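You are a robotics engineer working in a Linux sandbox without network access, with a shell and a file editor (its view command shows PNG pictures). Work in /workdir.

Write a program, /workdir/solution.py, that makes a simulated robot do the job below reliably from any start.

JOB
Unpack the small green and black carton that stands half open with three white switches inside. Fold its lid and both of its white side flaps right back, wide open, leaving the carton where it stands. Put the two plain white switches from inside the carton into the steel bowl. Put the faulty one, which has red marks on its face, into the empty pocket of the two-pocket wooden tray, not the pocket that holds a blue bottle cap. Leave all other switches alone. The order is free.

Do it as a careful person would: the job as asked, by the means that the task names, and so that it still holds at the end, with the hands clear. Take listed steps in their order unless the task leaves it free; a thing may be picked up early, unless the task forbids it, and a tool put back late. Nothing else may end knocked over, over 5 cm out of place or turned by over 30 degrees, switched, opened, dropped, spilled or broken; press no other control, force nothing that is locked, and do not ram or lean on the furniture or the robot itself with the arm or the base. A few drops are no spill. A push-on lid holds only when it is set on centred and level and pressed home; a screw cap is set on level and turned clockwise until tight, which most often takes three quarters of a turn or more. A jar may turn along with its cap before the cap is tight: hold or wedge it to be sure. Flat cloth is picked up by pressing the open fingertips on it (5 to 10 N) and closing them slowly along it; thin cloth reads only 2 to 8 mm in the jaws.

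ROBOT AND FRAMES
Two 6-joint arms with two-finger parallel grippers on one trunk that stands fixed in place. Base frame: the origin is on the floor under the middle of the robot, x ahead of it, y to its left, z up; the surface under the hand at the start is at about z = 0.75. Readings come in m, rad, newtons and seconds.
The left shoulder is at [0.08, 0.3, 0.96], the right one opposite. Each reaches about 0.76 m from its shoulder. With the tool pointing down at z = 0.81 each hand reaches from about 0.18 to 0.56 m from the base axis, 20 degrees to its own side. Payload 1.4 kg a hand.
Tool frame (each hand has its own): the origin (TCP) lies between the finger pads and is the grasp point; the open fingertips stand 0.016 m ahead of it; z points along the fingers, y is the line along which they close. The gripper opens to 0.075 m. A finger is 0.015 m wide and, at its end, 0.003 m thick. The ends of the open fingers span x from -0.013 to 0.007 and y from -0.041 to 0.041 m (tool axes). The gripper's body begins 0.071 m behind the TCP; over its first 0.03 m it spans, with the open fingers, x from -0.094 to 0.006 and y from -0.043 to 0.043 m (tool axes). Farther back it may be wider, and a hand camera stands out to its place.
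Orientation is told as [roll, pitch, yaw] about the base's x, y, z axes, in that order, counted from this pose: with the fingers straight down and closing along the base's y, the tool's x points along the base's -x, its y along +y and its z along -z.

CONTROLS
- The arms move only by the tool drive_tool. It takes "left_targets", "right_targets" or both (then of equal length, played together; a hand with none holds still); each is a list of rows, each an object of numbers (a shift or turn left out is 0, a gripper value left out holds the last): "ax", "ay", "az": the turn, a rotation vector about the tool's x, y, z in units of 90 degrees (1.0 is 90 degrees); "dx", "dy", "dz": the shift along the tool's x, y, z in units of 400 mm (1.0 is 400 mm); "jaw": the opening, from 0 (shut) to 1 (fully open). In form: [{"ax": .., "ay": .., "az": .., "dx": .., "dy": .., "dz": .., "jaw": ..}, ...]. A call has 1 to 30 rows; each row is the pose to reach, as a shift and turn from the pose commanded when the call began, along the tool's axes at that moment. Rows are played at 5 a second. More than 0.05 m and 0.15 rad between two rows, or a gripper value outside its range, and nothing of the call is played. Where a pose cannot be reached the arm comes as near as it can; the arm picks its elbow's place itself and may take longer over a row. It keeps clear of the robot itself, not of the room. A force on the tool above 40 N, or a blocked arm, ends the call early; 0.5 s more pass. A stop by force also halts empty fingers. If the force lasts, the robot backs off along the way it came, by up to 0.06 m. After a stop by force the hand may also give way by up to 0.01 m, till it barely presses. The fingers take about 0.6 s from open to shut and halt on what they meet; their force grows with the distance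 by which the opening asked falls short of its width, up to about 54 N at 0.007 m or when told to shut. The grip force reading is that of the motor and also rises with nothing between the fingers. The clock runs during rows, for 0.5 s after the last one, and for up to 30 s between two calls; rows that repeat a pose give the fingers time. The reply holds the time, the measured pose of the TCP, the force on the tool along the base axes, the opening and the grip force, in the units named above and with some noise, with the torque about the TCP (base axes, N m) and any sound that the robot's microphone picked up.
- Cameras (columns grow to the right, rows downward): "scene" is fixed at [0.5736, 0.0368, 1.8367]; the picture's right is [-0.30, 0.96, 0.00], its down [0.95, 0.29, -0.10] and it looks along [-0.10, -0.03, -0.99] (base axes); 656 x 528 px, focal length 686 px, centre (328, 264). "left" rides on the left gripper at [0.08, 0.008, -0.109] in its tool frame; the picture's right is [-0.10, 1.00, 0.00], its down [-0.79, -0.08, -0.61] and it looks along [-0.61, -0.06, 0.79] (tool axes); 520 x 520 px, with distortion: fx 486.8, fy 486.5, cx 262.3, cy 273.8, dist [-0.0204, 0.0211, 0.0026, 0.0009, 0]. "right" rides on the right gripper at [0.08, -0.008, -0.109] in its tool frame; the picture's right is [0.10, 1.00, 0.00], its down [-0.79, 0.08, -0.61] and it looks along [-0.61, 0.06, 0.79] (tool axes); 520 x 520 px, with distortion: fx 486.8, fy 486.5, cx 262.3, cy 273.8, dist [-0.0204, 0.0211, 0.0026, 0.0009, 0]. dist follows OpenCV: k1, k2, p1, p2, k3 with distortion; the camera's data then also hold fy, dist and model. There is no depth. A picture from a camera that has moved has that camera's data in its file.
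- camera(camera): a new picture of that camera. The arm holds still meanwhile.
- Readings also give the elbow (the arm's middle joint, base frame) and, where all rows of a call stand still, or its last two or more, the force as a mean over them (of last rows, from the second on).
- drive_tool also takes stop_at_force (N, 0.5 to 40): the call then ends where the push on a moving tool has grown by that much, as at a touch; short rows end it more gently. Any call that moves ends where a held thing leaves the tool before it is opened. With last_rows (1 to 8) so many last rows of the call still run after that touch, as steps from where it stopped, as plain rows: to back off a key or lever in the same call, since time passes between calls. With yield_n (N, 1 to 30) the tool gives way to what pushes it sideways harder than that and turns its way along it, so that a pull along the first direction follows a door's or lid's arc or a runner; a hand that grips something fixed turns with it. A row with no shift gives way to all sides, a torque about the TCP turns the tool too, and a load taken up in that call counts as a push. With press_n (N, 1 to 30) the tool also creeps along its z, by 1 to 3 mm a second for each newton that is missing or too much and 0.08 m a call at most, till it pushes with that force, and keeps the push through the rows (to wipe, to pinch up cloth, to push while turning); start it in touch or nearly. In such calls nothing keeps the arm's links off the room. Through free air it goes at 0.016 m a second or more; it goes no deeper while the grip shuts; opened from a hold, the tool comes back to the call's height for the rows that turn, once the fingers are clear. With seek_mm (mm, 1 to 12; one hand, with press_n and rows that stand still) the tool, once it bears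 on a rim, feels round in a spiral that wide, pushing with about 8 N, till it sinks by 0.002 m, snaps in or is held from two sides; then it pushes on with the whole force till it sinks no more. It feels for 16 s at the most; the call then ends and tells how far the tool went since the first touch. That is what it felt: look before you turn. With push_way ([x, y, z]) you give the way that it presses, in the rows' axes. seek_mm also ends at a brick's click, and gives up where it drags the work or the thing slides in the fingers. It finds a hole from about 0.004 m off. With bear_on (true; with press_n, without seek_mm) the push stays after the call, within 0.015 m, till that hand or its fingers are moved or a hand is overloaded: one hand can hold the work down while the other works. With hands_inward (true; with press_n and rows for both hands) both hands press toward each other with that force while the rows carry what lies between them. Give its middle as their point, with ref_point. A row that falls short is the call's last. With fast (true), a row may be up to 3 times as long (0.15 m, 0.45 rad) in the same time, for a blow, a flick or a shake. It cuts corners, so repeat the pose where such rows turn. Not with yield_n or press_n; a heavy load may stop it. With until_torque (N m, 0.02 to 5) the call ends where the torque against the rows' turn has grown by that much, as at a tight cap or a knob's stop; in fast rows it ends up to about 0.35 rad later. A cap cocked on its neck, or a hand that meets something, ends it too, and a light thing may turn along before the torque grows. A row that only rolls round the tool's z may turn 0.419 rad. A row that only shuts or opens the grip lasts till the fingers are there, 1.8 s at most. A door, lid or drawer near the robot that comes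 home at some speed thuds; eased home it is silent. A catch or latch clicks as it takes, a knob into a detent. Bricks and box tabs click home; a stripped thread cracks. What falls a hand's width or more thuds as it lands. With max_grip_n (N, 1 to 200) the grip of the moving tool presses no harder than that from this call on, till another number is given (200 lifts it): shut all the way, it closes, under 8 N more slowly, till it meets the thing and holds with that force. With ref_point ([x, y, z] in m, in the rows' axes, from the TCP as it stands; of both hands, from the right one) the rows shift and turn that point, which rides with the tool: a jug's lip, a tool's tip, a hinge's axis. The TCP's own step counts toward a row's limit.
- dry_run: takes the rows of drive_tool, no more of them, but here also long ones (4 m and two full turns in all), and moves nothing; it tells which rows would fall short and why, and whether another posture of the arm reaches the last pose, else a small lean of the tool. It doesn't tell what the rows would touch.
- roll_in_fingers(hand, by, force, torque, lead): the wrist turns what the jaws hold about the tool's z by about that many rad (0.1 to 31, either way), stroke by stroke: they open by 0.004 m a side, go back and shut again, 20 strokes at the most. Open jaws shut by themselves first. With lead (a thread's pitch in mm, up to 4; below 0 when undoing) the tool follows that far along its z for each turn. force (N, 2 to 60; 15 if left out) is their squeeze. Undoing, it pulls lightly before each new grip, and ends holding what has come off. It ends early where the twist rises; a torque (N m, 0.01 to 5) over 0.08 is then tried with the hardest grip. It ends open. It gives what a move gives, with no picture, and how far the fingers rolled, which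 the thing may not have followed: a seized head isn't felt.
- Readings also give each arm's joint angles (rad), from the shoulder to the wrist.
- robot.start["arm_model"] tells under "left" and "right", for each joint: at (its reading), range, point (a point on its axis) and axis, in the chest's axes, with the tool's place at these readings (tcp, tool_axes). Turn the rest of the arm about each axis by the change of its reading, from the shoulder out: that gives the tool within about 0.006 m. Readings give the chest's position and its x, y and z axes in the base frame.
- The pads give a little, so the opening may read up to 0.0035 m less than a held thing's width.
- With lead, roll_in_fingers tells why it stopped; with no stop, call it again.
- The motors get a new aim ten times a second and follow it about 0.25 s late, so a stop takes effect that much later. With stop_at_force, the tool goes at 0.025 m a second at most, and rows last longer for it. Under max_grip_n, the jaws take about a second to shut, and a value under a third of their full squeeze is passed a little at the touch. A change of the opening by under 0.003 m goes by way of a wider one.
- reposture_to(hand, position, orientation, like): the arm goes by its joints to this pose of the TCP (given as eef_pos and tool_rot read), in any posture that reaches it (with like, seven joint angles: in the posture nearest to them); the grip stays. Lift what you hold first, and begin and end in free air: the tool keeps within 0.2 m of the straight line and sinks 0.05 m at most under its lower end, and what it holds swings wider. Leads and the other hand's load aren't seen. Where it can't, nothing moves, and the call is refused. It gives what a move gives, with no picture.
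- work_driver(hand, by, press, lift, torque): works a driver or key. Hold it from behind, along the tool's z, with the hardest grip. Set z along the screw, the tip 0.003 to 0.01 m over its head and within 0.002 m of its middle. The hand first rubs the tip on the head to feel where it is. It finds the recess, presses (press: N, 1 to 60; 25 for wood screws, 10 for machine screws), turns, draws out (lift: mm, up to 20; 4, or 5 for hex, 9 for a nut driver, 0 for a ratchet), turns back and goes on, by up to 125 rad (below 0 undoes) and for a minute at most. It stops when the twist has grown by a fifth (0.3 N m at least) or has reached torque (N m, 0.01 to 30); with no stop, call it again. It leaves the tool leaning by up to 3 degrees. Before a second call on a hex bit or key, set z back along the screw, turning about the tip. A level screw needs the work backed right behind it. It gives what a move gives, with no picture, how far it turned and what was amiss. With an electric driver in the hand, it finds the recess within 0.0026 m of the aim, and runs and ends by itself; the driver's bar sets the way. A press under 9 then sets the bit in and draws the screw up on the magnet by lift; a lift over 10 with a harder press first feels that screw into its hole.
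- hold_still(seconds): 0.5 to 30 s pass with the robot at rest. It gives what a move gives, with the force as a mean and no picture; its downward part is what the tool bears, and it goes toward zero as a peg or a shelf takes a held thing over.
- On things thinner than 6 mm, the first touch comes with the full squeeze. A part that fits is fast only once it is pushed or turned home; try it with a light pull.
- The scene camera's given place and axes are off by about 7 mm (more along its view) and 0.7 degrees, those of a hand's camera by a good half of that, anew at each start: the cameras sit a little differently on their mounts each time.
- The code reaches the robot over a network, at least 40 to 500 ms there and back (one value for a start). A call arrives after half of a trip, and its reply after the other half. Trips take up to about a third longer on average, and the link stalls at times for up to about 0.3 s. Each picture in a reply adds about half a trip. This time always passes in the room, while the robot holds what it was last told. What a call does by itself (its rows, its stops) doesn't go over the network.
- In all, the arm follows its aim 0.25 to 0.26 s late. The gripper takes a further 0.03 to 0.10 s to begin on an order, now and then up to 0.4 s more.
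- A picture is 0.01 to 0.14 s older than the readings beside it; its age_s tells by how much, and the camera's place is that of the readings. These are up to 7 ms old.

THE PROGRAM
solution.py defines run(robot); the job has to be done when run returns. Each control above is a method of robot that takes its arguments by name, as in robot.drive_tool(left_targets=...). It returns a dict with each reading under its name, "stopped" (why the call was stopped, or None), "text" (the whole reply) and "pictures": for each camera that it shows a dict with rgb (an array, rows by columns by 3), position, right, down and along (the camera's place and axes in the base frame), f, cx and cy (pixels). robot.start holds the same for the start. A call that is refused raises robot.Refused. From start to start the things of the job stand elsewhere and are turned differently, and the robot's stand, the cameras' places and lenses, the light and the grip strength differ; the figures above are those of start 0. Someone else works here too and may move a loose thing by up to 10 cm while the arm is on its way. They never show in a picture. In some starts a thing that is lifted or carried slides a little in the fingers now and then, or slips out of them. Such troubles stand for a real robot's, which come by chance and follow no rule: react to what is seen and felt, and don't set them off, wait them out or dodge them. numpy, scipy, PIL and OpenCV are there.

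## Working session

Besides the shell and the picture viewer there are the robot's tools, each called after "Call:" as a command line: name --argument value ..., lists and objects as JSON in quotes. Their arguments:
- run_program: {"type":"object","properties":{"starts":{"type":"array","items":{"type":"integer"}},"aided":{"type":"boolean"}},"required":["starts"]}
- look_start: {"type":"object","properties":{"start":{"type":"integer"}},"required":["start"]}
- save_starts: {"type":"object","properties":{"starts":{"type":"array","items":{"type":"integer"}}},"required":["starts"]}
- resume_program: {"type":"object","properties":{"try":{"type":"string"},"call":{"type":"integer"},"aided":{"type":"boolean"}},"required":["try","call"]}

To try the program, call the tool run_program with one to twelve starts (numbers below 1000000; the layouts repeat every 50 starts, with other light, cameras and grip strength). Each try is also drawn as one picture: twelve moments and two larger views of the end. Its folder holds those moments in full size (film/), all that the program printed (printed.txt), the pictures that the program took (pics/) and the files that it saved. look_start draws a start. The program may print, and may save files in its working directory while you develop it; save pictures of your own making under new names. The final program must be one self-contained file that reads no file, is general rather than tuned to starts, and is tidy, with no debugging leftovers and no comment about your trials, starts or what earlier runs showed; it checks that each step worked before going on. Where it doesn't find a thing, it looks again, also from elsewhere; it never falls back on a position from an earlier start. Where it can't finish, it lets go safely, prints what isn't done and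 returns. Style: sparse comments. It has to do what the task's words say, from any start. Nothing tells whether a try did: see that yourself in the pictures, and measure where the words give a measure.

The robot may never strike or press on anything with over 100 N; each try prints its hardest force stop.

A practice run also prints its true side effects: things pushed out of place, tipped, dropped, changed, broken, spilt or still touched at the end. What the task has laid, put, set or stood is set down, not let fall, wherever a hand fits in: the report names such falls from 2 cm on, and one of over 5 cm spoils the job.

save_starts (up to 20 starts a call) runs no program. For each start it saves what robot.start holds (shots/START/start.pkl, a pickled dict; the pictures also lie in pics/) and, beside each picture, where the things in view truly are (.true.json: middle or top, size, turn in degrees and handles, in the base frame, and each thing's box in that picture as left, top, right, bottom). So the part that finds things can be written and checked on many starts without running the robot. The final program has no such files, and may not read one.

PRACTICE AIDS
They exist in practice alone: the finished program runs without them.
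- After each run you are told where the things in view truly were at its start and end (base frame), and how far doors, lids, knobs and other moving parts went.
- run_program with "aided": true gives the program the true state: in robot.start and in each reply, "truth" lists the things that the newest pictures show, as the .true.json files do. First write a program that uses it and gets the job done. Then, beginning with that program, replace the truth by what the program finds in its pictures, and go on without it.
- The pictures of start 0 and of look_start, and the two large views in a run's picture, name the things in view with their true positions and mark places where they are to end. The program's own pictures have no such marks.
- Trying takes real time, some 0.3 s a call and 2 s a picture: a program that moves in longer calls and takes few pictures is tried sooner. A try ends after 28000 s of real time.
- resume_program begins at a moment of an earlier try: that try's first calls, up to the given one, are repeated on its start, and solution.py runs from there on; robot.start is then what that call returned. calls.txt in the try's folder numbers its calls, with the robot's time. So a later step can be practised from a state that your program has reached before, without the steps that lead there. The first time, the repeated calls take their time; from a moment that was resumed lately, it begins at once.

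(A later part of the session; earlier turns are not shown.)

```bash
cd /workdir && ls runs | tail -30 && wc -l src/*.py && cat dev/final.sh dev/build.sh
```

```text
016_start108
016_start202
016_start204
016_start205
016_start207
016_start209
016_start210
016_start211
016_start212
016_start213
017_start214
017_start215
017_start216
017_start217
018_start108
018_start209
018_start253
018_start279
019_start218
019_start219
019_start220
019_start222
020_start224
020_start225
020_start226
020_start227
020_start228
020_start230
020_start231
020_start232
   71 src/a_head.py
  164 src/b_models.py
  318 src/c_view.py
  161 src/d_arm.py
  239 src/e_plan.py
  530 src/f_job.py
 1483 total
#!/bin/bash
# final.sh: builds the clean solution.py (development hooks stripped)
cd /workdir
cat src/[a-z]_*.py | python3 -c "
import sys,re
s=sys.stdin.read()
s=re.sub(r'    def note\(self, \*what\):\n        pass\n\n','',s)
s=''.join(l for l in s.splitlines(True) if not re.match(r'\s*(self\.note\(|plan\.info =)',l))
open('solution.py','w').write(s.rstrip()+'\n')"
python3 -m py_compile solution.py && wc -l solution.py && ! grep -nE "note|\.info\b" solution.py
#!/bin/bash
# build.sh [tail]: concatenates src parts (+ optional dev tail) into solution.py
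cd /workdir
cat src/[a-z]_*.py $1 > solution.py
python3 -m py_compile solution.py && wc -l solution.py
```

```bash
cd /workdir && cat src/f_job.py
```

```text
# ---------------------------------------------------------------- the job

DRIFT = np.r_[rad([0.1, 0.15, 0.15, 0.2, 0.2, 0.25]), 0.0007, 0.0007, 0.0005, 0.0001, 0.0001, 0.0001]
PLAY = {"carton": [0.0015, 0.0015, 0.012, 0.07, 0.07, 0.07], "tray": [0.002, 0.002, 0.015], "bowl": [0.002, 0.002, 0]}
WANTED = {"bowl": 2, "tray": 1}


def best_of(plans, what):
    plans = [plan for plan in plans if plan.safe]
    if not plans:
        raise Retry(f"no safe way to {what}")
    return min(plans, key=lambda plan: plan.cost)


class Job:
    def __init__(self, robot):
        self.robot, self.rng = robot, np.random.default_rng(0)
        self.left, self.right = self.arms = Arm(robot, "left"), Arm(robot, "right")
        self.hand_for = {"bowl": self.left, "tray": self.right}
        self.things, self.scores, self.cups = {}, {}, []
        self.ground = lambda P: TABLE
        self.loose, self.done = [], {"bowl": [], "tray": []}
        self.attempts, self.mirages, self.verdicts = [], [], []
        self.opened, self.aligned = set(), set()
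        self.holds, self.exits = {}, {}
        self.scene = self.first_scene = None
        self.tumbled, self.hitches = False, 0

    def switches(self):
        return self.loose + self.done["bowl"] + self.done["tray"]

    def missing(self):
        return sum(n - len(self.done[target]) for target, n in WANTED.items())

    def nearest(self, P):
        return min(self.things, key=lambda name: apart(self.things[name], P) - 0.1 * (name == "carton"))

    def middle_of(self, target):
        if target == "table":
            return world(self.things["carton"], (-0.115, 0.05, 0))
        return world(self.things[target], (POCKET * (target == "tray"), 0, 0))

    def lies_in(self, s, target):
        return apart(s, self.middle_of(target)) < 0.045 and s[3] < TABLE + 0.05

    # ------------------------------------------------------------ moving

    def room(self, without=None):
        plates = [plate for s in self.switches() if s is not without for plate in switch_plates(s)]
        if "carton" in self.things:
            s = self.things["carton"]
            leaves = [f for leaf in LEAF_NAME if leaf is not without for f in leaf_faces(leaf, s[leaf])]
            plates += [(world(s, f), 0.001) for f in walls(0.0615, 0.099, 0.064) + leaves]
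        if "tray" in self.things:
            plates += [(world(self.things["tray"], f), 0.004) for f in tray_walls(0.003)]
        rounds = [(cup.x, CUP_WALL) for cup in self.cups] + [(s, BOWL_WALL) for name, s in self.things.items() if name == "bowl"]
        return Room(plates, rounds, self.ground)

    def travel(self, arm, q):
        """Goes to q over the lowest level at which the way is clear."""
        room, hold = self.room(), self.holds.get(arm)
        ends = np.array([arm.goal, q])
        heights = arm.pose(ends)[0][:, 2]
        for level in np.arange(heights.min(), 1.1, 0.015):
            vias = [*arm.raised(ends, np.maximum(level - heights, 0)), q]
            p, R = arm.pose(arm.between([arm.goal, *vias], 0.012))
            gap = np.minimum(room.hand_clearance(p, R, arm.width), p[:, 2] - TABLE - 0.05)
            if hold:
                gap = np.minimum(gap, room.clearance(p, R, hold.balls))
            if gap.min() > min(0.018, gap[0], gap[-1]) - 0.002:
                break
        arm.follow(vias, 0.022 if hold else 0.035)

    def park(self, arm, aside=0.0):
        q = arm.chain.angles(np.array([0.27 - aside, arm.side * (0.4 + aside), 1.0]), facing(arm.side * (0.35 + 4 * aside), 0.26))
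        if np.abs(arm.goal - q).max() > 0.01:
            self.travel(arm, q)
        if not arm.in_step:
            arm.resume()

    # ------------------------------------------------------------ looking

    def scene_view(self):
        view = View(self.robot.camera(camera="scene")["pictures"]["scene"])
        cube = grid([-1, 1], [-1, 1], [-1, 1]).T
        for arm in self.arms:
            p, R = arm.pose()
            joints = arm.chain.joints(arm.q + arm.error[:6]) + arm.error[6:9]
            for a, b in zip(joints, joints[1:]):
                view.mask(np.r_[a + 0.03 * cube, b + 0.03 * cube], 6)
            balls = body_balls(arm.width)
            view.mask(p + np.r_[finger_balls(arm.width), balls[balls[:, 0] < 0]][:, :3] @ R.T, 12)
            view.mask(p + balls[balls[:, 0] >= 0, :3] @ R.T, 12)
        return view

    def tool_view(self, arm, pic=None):
        """A picture of the hand camera, with the camera's pose in the tool's frame."""
        view = View(pic or self.robot.camera(camera=arm.name)["pictures"][arm.name])
        p, R = arm.reading
        view.pose = R.T @ (view.pose[0] - p), R.T @ view.pose[1]
        return view

    def find_mount(self, arm):
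        """The outline of the fingers tells how the camera sits on the hand."""
        def fitted(view):
            model = finger_model(arm.width)
            shift = Marks(view, model).best_shift(view, 30, 3)[1]
            x = -view.pose[1] @ np.r_[shift / view.pixels_per_metre(np.zeros(3)), 0]
            return Fit(view, lambda x: (model, (view.pose[0] + x, view.pose[1])), x, [0.004] * 3, [12, 10, 8, 6, 4, 3, 3],
                       prior=np.zeros(3), spacing=4)

        fits = [fitted(self.tool_view(arm, self.robot.start["pictures"][arm.name]))]
        arm.follow([arm.raised(arm.goal, 0.1)])
        if fits[0].score < 0.75:
            arm.follow([arm.angles(np.array([0.4, arm.side * 0.4, 1.08]), facing(arm.side * 0.26, 1.2))])
            fits.append(fitted(self.tool_view(arm)))
        best = max(fits, key=lambda fit: fit.score)
        if best.score > 0.5:
            arm.error[9:] = best.x

    def hand_view(self, arm):
        view = self.tool_view(arm)
        view.mount = view.pose
        view.pose = view.mount[0] + arm.error[9:], view.mount[1]
        fingers = finger_balls(arm.width)[:, :3]
        for part in (fingers[fingers[:, 1] >= 0], fingers[fingers[:, 1] <= 0], grid([-0.094, 0.008], [-0.07, 0.07], [-0.06, -0.075]).T):
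            view.mask(part, 10)
        if arm in self.holds:
            view.mask(self.holds[arm].balls[:, :3], 25)
        view.pose = arm.camera(view.mount, arm.error)
        return view

    def align(self, arm, view, name, anew=False):
        """Fits the arm's errors and a thing's place together to a picture of the hand camera."""
        error, doubt = arm.error.copy(), arm.doubt + np.diag(DRIFT ** 2)
        if anew:
            error[:9], doubt = 0, np.diag(ERROR_SIGMA ** 2)
        root, s, sigma = np.linalg.cholesky(doubt), self.things[name], np.array(PLAY[name])
        n, cover = 12 + len(s), self.cover(name)

        def build(z):
            return MODEL[name](s + sigma * z[12:]), arm.camera(view.mount, error + root @ z[:12])

        def centre(z):
            return view.project(world(s + sigma * z[12:], 0.05 * UP), arm.camera(view.mount, error + root @ z[:12]))

        def shifted(z, reach):
            merit, duv = Marks(view, *build(z), spacing=10, margin=30, cover=cover).best_shift(view, reach, 3)
            J = np.array([centre(z + 0.01 * d) - centre(z) for d in np.eye(n)]).T * 100
            return merit, z + np.linalg.pinv(J) @ duv

        if not anew and len(Marks(view, *build(np.zeros(n)), cover=cover).uv) < 35:
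            return
        seeds = np.r_[np.zeros((1, n)), self.rng.normal(size=(40 if anew else 6, n))]
        rough = sorted((shifted(z, 120 if anew else 30) for z in seeds), key=lambda r: -r[0])[:3 if anew else 2]
        loose = np.r_[np.ones(12), sigma > 0]
        fit = max((Fit(view, build, shifted(z, 15)[1], loose, [12, 9, 6, 4, 3, 2.5], np.zeros(n), cover=cover)
                   for _, z in rough), key=lambda f: f.score)
        self.note("align", arm, view, name, fit, s + sigma * fit.x[12:])
        if fit.score < 0.55 or fit.marks.hit.sum() < 20 or np.linalg.norm(fit.x) > 7:
            self.aligned.discard(arm)
            raise Retry(f"the {arm.name} hand doesn't see the {name} where it was")
        posterior = np.linalg.inv(fit.information + np.eye(len(fit.information)))[:12, :12]
        arm.error, arm.doubt = error + root @ fit.x[:12], root @ posterior @ root.T
        self.shift(name, s + sigma * fit.x[12:])
        view.pose = arm.camera(view.mount, arm.error)
        self.aligned.add(arm)

    def shift(self, name, s):
        """Gives a thing its new place; the switches that were seen with it follow."""
        old = self.things.get(name, s)
        for switch in self.switches():
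            if self.nearest(switch) == name:
                switch[:3] = *world(s, local(old, frame(switch)[0]))[:2], switch[2] + s[2] - old[2]
        self.things[name] = s

    def note(self, *what):
        pass

    def look_at(self, arm, P, distance):
        """Brings the hand camera over P, and makes sure of the arm's errors by the thing nearest to it."""
        self.park(self.left if arm is self.right else self.right)
        name = self.nearest(P) if "carton" in self.things else None
        if name and arm not in self.aligned and (name != "carton" or distance < 0.3):
            self.look_at(arm, world(self.things["carton"], 0.06 * UP), 0.3)
        lowest = TABLE + (0.12 if arm in self.aligned else 0.24)
        self.travel(arm, best_of([plan_view(arm, self.room(), self.holds.get(arm), P, distance, lowest)], "take a look").q)
        view = self.hand_view(arm)
        if name:
            self.align(arm, view, name, arm not in self.aligned)
        return view

    def views(self):
        """Pictures from ever more places: of the scene with the arms out of the way, then from the hands."""
        for aside in (0.0, 0.08):
            for arm in self.arms:
                self.park(arm, aside)
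            self.scene = self.scene_view()
            yield self.scene
        for arm in self.arms:
            for y in (0.0, 0.25):
                with contextlib.suppress(Retry):
                    yield self.look_at(arm, np.array([0.58, arm.side * y, TABLE]), 0.36)

    def track(self, view, name):
        """Whether the thing is seen, at its last place or another."""
        fits = []
        if name in self.things:
            fits = search(view, MODEL[name], [self.things[name]], 0.008, SIGMA[name], cover=self.cover(name))
        if not fits or fits[0].score < 0.75 * self.scores[name]:
            fits = sorted(fits + FINDER[name](view, self.things)[:1], key=lambda fit: -fit.score)
        self.note("track", view, name, fits)
        if not fits or fits[0].score < (0.3 if name == "carton" else 0.42) or fits[0].marks.share < 0.25:
            return False
        self.shift(name, fits[0].x)
        self.scores[name] = fits[0].score
        return True

    def survey(self):
        unseen = list(MODEL)
        for view in self.views():
            unseen = [name for name in unseen if not self.track(view, name)]
            if not unseen:
                break
        else:
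            raise Retry("can't see the " + " or the ".join(unseen))
        self.cups = distinct(find_cups(self.scene, self.things["bowl"]) + self.cups, 0.04)
        self.note("cups", [np.r_[c.x[:2], c.score] for c in self.cups])
        self.ground = find_ground(self.scene, self.things)

    def cover(self, but=None):
        return [f for name, s in self.things.items() if name != but for f in MODEL[name](s)[1]]

    def spot_switches(self, view, places, reach, trust):
        """Lists the loose switches at the places, or on a leaf before them. A doubtful match counts by trust(pose)."""
        def merit(fit):
            match = fit.score * fit.marks.share
            if any(apart(fit.x, s) < 0.02 for s in self.done["bowl"] + self.done["tray"]):
                return 0
            if face_up(fit.x) and match > 0.8:
                return match
            return match * trust(fit.x) * all(apart(fit.x, s) > 0.015 for s in self.mirages)

        c, eye, places = self.things["carton"], view.pose[0], np.array(places)
        leaves = [world(c, leaf_faces(leaf, c[leaf])[0]) for leaf in LEAF_NAME]
        places += blocked(places, eye, leaves)[:, None] * (eye - places)
        fits = find_switches(view, places, c[2] + rad(np.arange(0, 180, 15)), reach, self.tumbled, self.cover())
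        self.note("switches", view, sorted(fits, key=merit, reverse=True))
        self.loose = [fit.x for fit in sorted(fits, key=merit, reverse=True) if merit(fit) > 0.4][:self.missing()]

    def locate_switches(self):
        """Looks in the usual places, then wherever the scene has changed, then from elsewhere."""
        def changed(s):
            p, R = switch_frame(s)
            return min(sample(change, view.project(p + span(-R[:, 0], R[:, 0], 7) * 0.02)).mean() / 0.15, 1)

        self.first_scene, self.tumbled = self.first_scene or self.scene, False
        floor = grid([-0.025, 0, 0.025], np.linspace(-0.075, 0.075, 7), [0.002]).T
        usual = [*world(self.things["carton"], floor), self.middle_of("table")]
        self.spot_switches(self.scene, usual, 0.014, lambda s: 0)
        if len(self.loose) == self.missing():
            return self.scene
        self.tumbled = True
        for view in self.views():
            if view is self.scene:
                change = change_map(view, self.first_scene)
                places = [view.at_height(uv, TABLE) for uv in 12 * np.argwhere(change[::12, ::12].T > 0.1)]
                self.spot_switches(view, usual + list(filter(in_workspace, places)), 0.014, lambda s: max(changed(s), 0.6 * face_up(s)))
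            else:
                places = [(*xy, TABLE) for xy in around(view.at_height(view.c, TABLE), 0.18, 0.06)]
                self.spot_switches(view, places, 0.03, lambda s: 0.75)
            if self.loose:
                return view
        raise Retry("can't see a switch")

    def recognise(self, arm, s, tumbled):
        """Takes a close look and corrects a switch's pose, unless it is hidden from there; None if it is gone."""
        centre = switch_frame(s)[0]
        view = self.look_at(arm, centre, 0.24)
        if Marks(view, switch_model(s), cover=self.cover()).share < 0.4:
            return view
        for freely in sorted({tumbled, True}):
            fits = find_switches(view, [centre - POSES[0][0] * UP], s[2] + rad([-15, 0, 15]), 0.015, freely, self.cover())
            fits = [fit for fit in fits if fit.score > 0.45 and apart(fit.x, s) < 0.025]
            if fits and fits[0].score > 0.65:
                break
        self.note("close", view, fits, s, fits and redness(view, fits[0].x, self.cover()))
        if not fits:
            return None
        s[:] = fits[0].x
        return view

    # ------------------------------------------------------------ the carton

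    def check_leaves(self, arm):
        """Measures the lid and the flap on this arm's side."""
        view = self.look_at(arm, world(self.things["carton"], (0.03, arm.side * 0.04, 0.06)), 0.3)
        leaves = (LID, LEFT_FLAP if arm is self.left else RIGHT_FLAP)
        for leaf in leaves:
            self.things["carton"][leaf] = scan_leaf(view, self.things["carton"], leaf)
        self.align(arm, view, "carton")
        self.opened -= set(leaves)
        self.opened |= {leaf for leaf in leaves if self.things["carton"][leaf] > LEAF_OPEN[leaf] - rad(4)}

    def open_leaf(self, leaf):
        def plan(arms, beyond, earlier=None):
            plans = [plan_push(arm, self.room(without=leaf), self.things["carton"], leaf, beyond, earlier) for arm in arms]
            return best_of(plans, "open the " + LEAF_NAME[leaf])

        arm = self.left if leaf == LEFT_FLAP else self.right
        if leaf == LID and leaf not in self.opened:
            arm = plan(self.arms, 0).arm
        self.check_leaves(arm)
        for beyond in (0.002, 0.004, 0.006):
            if leaf in self.opened:
                break
            push = plan([arm], beyond)
            arm.opening = 0.0
            self.travel(arm, arm.raised(push.q[0], 0.06))
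            self.align(arm, self.hand_view(arm), "carton")
            q = plan([arm], beyond, push).q
            arm.follow([*arm.raised(q[0], [0.06, 0.03]), *q], 0.012)
            arm.settle()
            self.note("pushed", arm, leaf)
            self.things["carton"][leaf] = LEAF_OPEN[leaf]
            arm.follow([arm.raised(arm.goal, 0.04)], 0.02)
            arm.opening = JAW
            self.check_leaves(arm)
        return leaf in self.opened

    def open_carton(self):
        for leaf in (LEFT_FLAP, RIGHT_FLAP, LID):
            self.persist(3, self.open_leaf, leaf)

    # ------------------------------------------------------------ the switches

    def descend(self, arm, plan, stages, look):
        """Goes down a plan's way in stages; before each, look checks a new picture and refines the plan."""
        self.travel(arm, plan.way[-1])
        for stage in stages:
            plan = look(self.hand_view(arm), plan)
            self.exits[arm] = plan.way
            arm.follow(plan.way[stage], 0.011)
        return plan

    def leave(self, arm):
        """Goes back up the way by which the hand came."""
        way = self.exits.pop(arm)
        here = np.argmin(np.linalg.norm(arm.pose(way)[0] - arm.pose()[0], axis=1))
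        arm.follow(way[here:][::-2][::-1], 0.012)

    def grasps(self, arm, s, tilt):
        level = np.abs(switch_frame(s)[1][2, :2]) < 0.6
        return [plan_grasp(arm, self.room(without=s), s, axis, tilt) for axis in np.flatnonzero(level)]

    def tries_at(self, s):
        return sum(apart(s, earlier) < 0.012 for earlier in self.attempts)

    def pick(self, arm, s, faulty, tilt):
        def look(view, plan):
            self.align(arm, view, self.nearest(s))
            fit = search(view, switch_model, [s], 0.004, SIGMA["switch"], cover=self.cover())[0]
            self.note("close", view, [fit], s, 0)
            in_sight = len(Marks(view, switch_model(s), cover=self.cover()).uv) > 25
            if in_sight and self.tries_at(s) < 2 and (fit.score < 0.3 or apart(fit.x, s) > 0.004):
                raise Retry("the switch has moved")
            return best_of([plan_grasp(arm, self.room(without=s), s, plan.axis, tilt, plan)], "grasp the switch")

        self.attempts.append(s.copy())
        view = self.recognise(arm, s, self.tumbled)
        if not view:
            self.mirages.append(s.copy())
            raise Retry("the switch isn't where it was")
        red = redness(view, s, self.cover())
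        if red is not None and (red > 0.1) != faulty:
            self.verdicts.insert(0, (s.copy(), -1 if faulty else 1))
            raise Retry("this is the other kind of switch")
        grasp = best_of(self.grasps(arm, s, tilt), "grasp the switch")
        arm.opening = grasp.width
        grasp = self.descend(arm, grasp, ([12, 9], [5], [2, 0]), look)
        arm.settle()
        self.note("at switch", arm, grasp)
        if arm.miss()[2] < -0.007:
            raise Retry("something is under the fingers")
        arm.jaws(0.0)
        if not 2 * BODY[grasp.axis] - 0.005 < arm.width < 2 * PLATE[grasp.axis] + 0.004:
            arm.jaws(grasp.width)
            raise Retry("the fingers missed the switch")
        self.holds[arm] = Hold(s, grasp, *arm.pose(), arm.width, faulty)
        self.loose = [other for other in self.loose if other is not s]
        self.leave(arm)

    def plan_for(self, arm, target, earlier=None):
        middle, hold = self.middle_of(target), self.holds[arm]

        def ground(P):
            if target == "bowl":
                return TABLE + np.interp(np.linalg.norm((P - middle)[..., :2], axis=-1), *np.transpose(BOWL_WALL), right=0.1)
            return np.full(P.shape[:-1], TABLE + 0.005 * (target == "tray"))

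        spare = 0.019 if target == "bowl" and not self.done["bowl"] and hold.grasp.axis == 1 else 0.0
        return plan_place(arm, self.room(), hold, middle, 0.028 if target == "bowl" else 0.01, ground, spare, earlier)

    def check_hold(self, arm):
        if not self.holds[arm].fits(arm.width):
            raise Retry("the switch has left the fingers")

    def let_go(self, arm):
        arm.jaws(self.holds.pop(arm).width + 2 * RELEASE_OPENING)
        self.leave(arm)
        arm.opening = JAW

    def put(self, arm):
        """Sets the held switch down where it belongs or, if this hand can't, on the table for another grasp."""
        def look(view, plan):
            self.check_hold(arm)
            self.align(arm, view, self.nearest(self.middle_of(target)))
            return best_of([self.plan_for(arm, target, plan)], "put the switch down")

        hold, place = self.holds[arm], None
        target = "tray" if hold.faulty else "bowl"
        self.check_hold(arm)
        if arm is self.hand_for[target] and hold.hitches < 2:
            self.look_at(arm, self.middle_of(target) + 0.04 * UP, 0.26)
            place = self.plan_for(arm, target)
        if not (place and place.safe):
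            target, place = "table", best_of([self.plan_for(arm, "table")], "put the switch down")
        place = self.descend(arm, place, ([12, 8], [4, 0]), look)
        self.check_hold(arm)
        self.align(arm, self.hand_view(arm), self.nearest(self.middle_of(target)))
        self.note("at place", arm, place)
        short = -arm.miss()[2]
        if short > 0.006:
            hold.hitches += 1
            self.hitches += 1
            if place.fall + short > min(0.015 + 0.005 * self.hitches, 0.04):
                raise Retry(f"something is in the way at the {target}")
            arm.follow([place.way[min(round(short / HEIGHTS[1]), 8)]], 0.01)
        self.done.get(target, self.loose).append(place.lie)
        self.let_go(arm)
        if target != "table" and not (self.recognise(arm, place.lie, True) and self.lies_in(place.lie, target)):
            self.done[target].pop()
            raise Retry(f"can't see the switch in the {target}")

    def next_switch(self):
        """The faulty switch goes first, so that all later ones are plain, however they lie; an awkward one waits."""
        def hint(s):
            red = next((verdict for seen, verdict in self.verdicts if apart(seen, s) < 0.015), redness(view, s, self.cover()))
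            return 0.03 if red is None else red

        view = self.locate_switches()
        self.note("red", [hint(s) for s in self.loose])
        reddest = max(self.loose, key=hint)
        fewest = min(self.tries_at(s) // 2 for s in self.loose)
        due = [s for s in self.loose if self.tries_at(s) // 2 == fewest]
        faulty = not self.done["tray"] and any(s is reddest for s in due) and (hint(reddest) >= 0.03 or len(self.loose) == self.missing())
        target = "tray" if faulty else "bowl"
        arm = self.hand_for[target]
        tilt = np.clip(easy_tilt(arm, self.things[target]), rad(27), rad(48))
        plans = [(plan, s) for s in ([reddest] if faulty else due) for plan in self.grasps(arm, s, tilt)]
        plan, s = min(plans, key=lambda pair: pair[0].cost)
        if plan.cost > 15 or plan.gap < 0.004:
            if self.lies_in(s, target):
                self.loose = [other for other in self.loose if other is not s]
                return self.done[target].append(s)
            other = self.left if arm is self.right else self.right
            if not self.lies_in(s, "table") and any(grasp.cost < plan.cost for grasp in self.grasps(other, s, rad(35))):
                arm, tilt = other, rad(35)
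        self.pick(arm, s, faulty, tilt)

    def unpack(self):
        if self.missing() and not self.holds:
            self.next_switch()
        for arm in list(self.holds):
            self.put(arm)
        return not self.missing()

    def put_back(self):
        for arm, hold in list(self.holds.items()):
            self.travel(arm, hold.grasp.way[-1])
            self.exits[arm] = hold.grasp.way
            arm.follow(hold.grasp.way[::-4], 0.011)
            self.let_go(arm)
        return True

    # ------------------------------------------------------------ the whole

    def recover(self):
        for arm in self.arms:
            if arm in self.holds and not self.holds[arm].fits(arm.width):
                del self.holds[arm]
            if arm in self.exits:
                self.leave(arm)
            if arm not in self.holds:
                arm.opening = JAW

    def persist(self, tries, step, *args, survey=True):
        """Repeats a step, each time after a new look at the scene, till it tells that it is done."""
        for _ in range(tries):
            try:
                self.recover()
                if survey:
                    self.survey()
                if step(*args):
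                    return
            except Retry as trouble:
                print("Looking again:", trouble)

    def withdraw(self):
        self.put_back()
        for arm in self.arms:
            self.park(arm)
        return True

    def run(self):
        for arm in self.arms:
            with contextlib.suppress(Retry):
                self.find_mount(arm)
        self.open_carton()
        self.persist(20, self.unpack)
        self.persist(3, self.withdraw, survey=False)
        self.open_carton()
        self.persist(3, self.withdraw, survey=False)
        undone = [f"the {name} isn't wide open" for leaf, name in LEAF_NAME.items() if leaf not in self.opened]
        undone += [f"the {target} holds {len(self.done[target])} of {n} switches" for target, n in WANTED.items() if len(self.done[target]) < n]
        print("Not done: " + "; ".join(undone) if undone else "Done.")


def run(robot):
    Job(robot).run()
```

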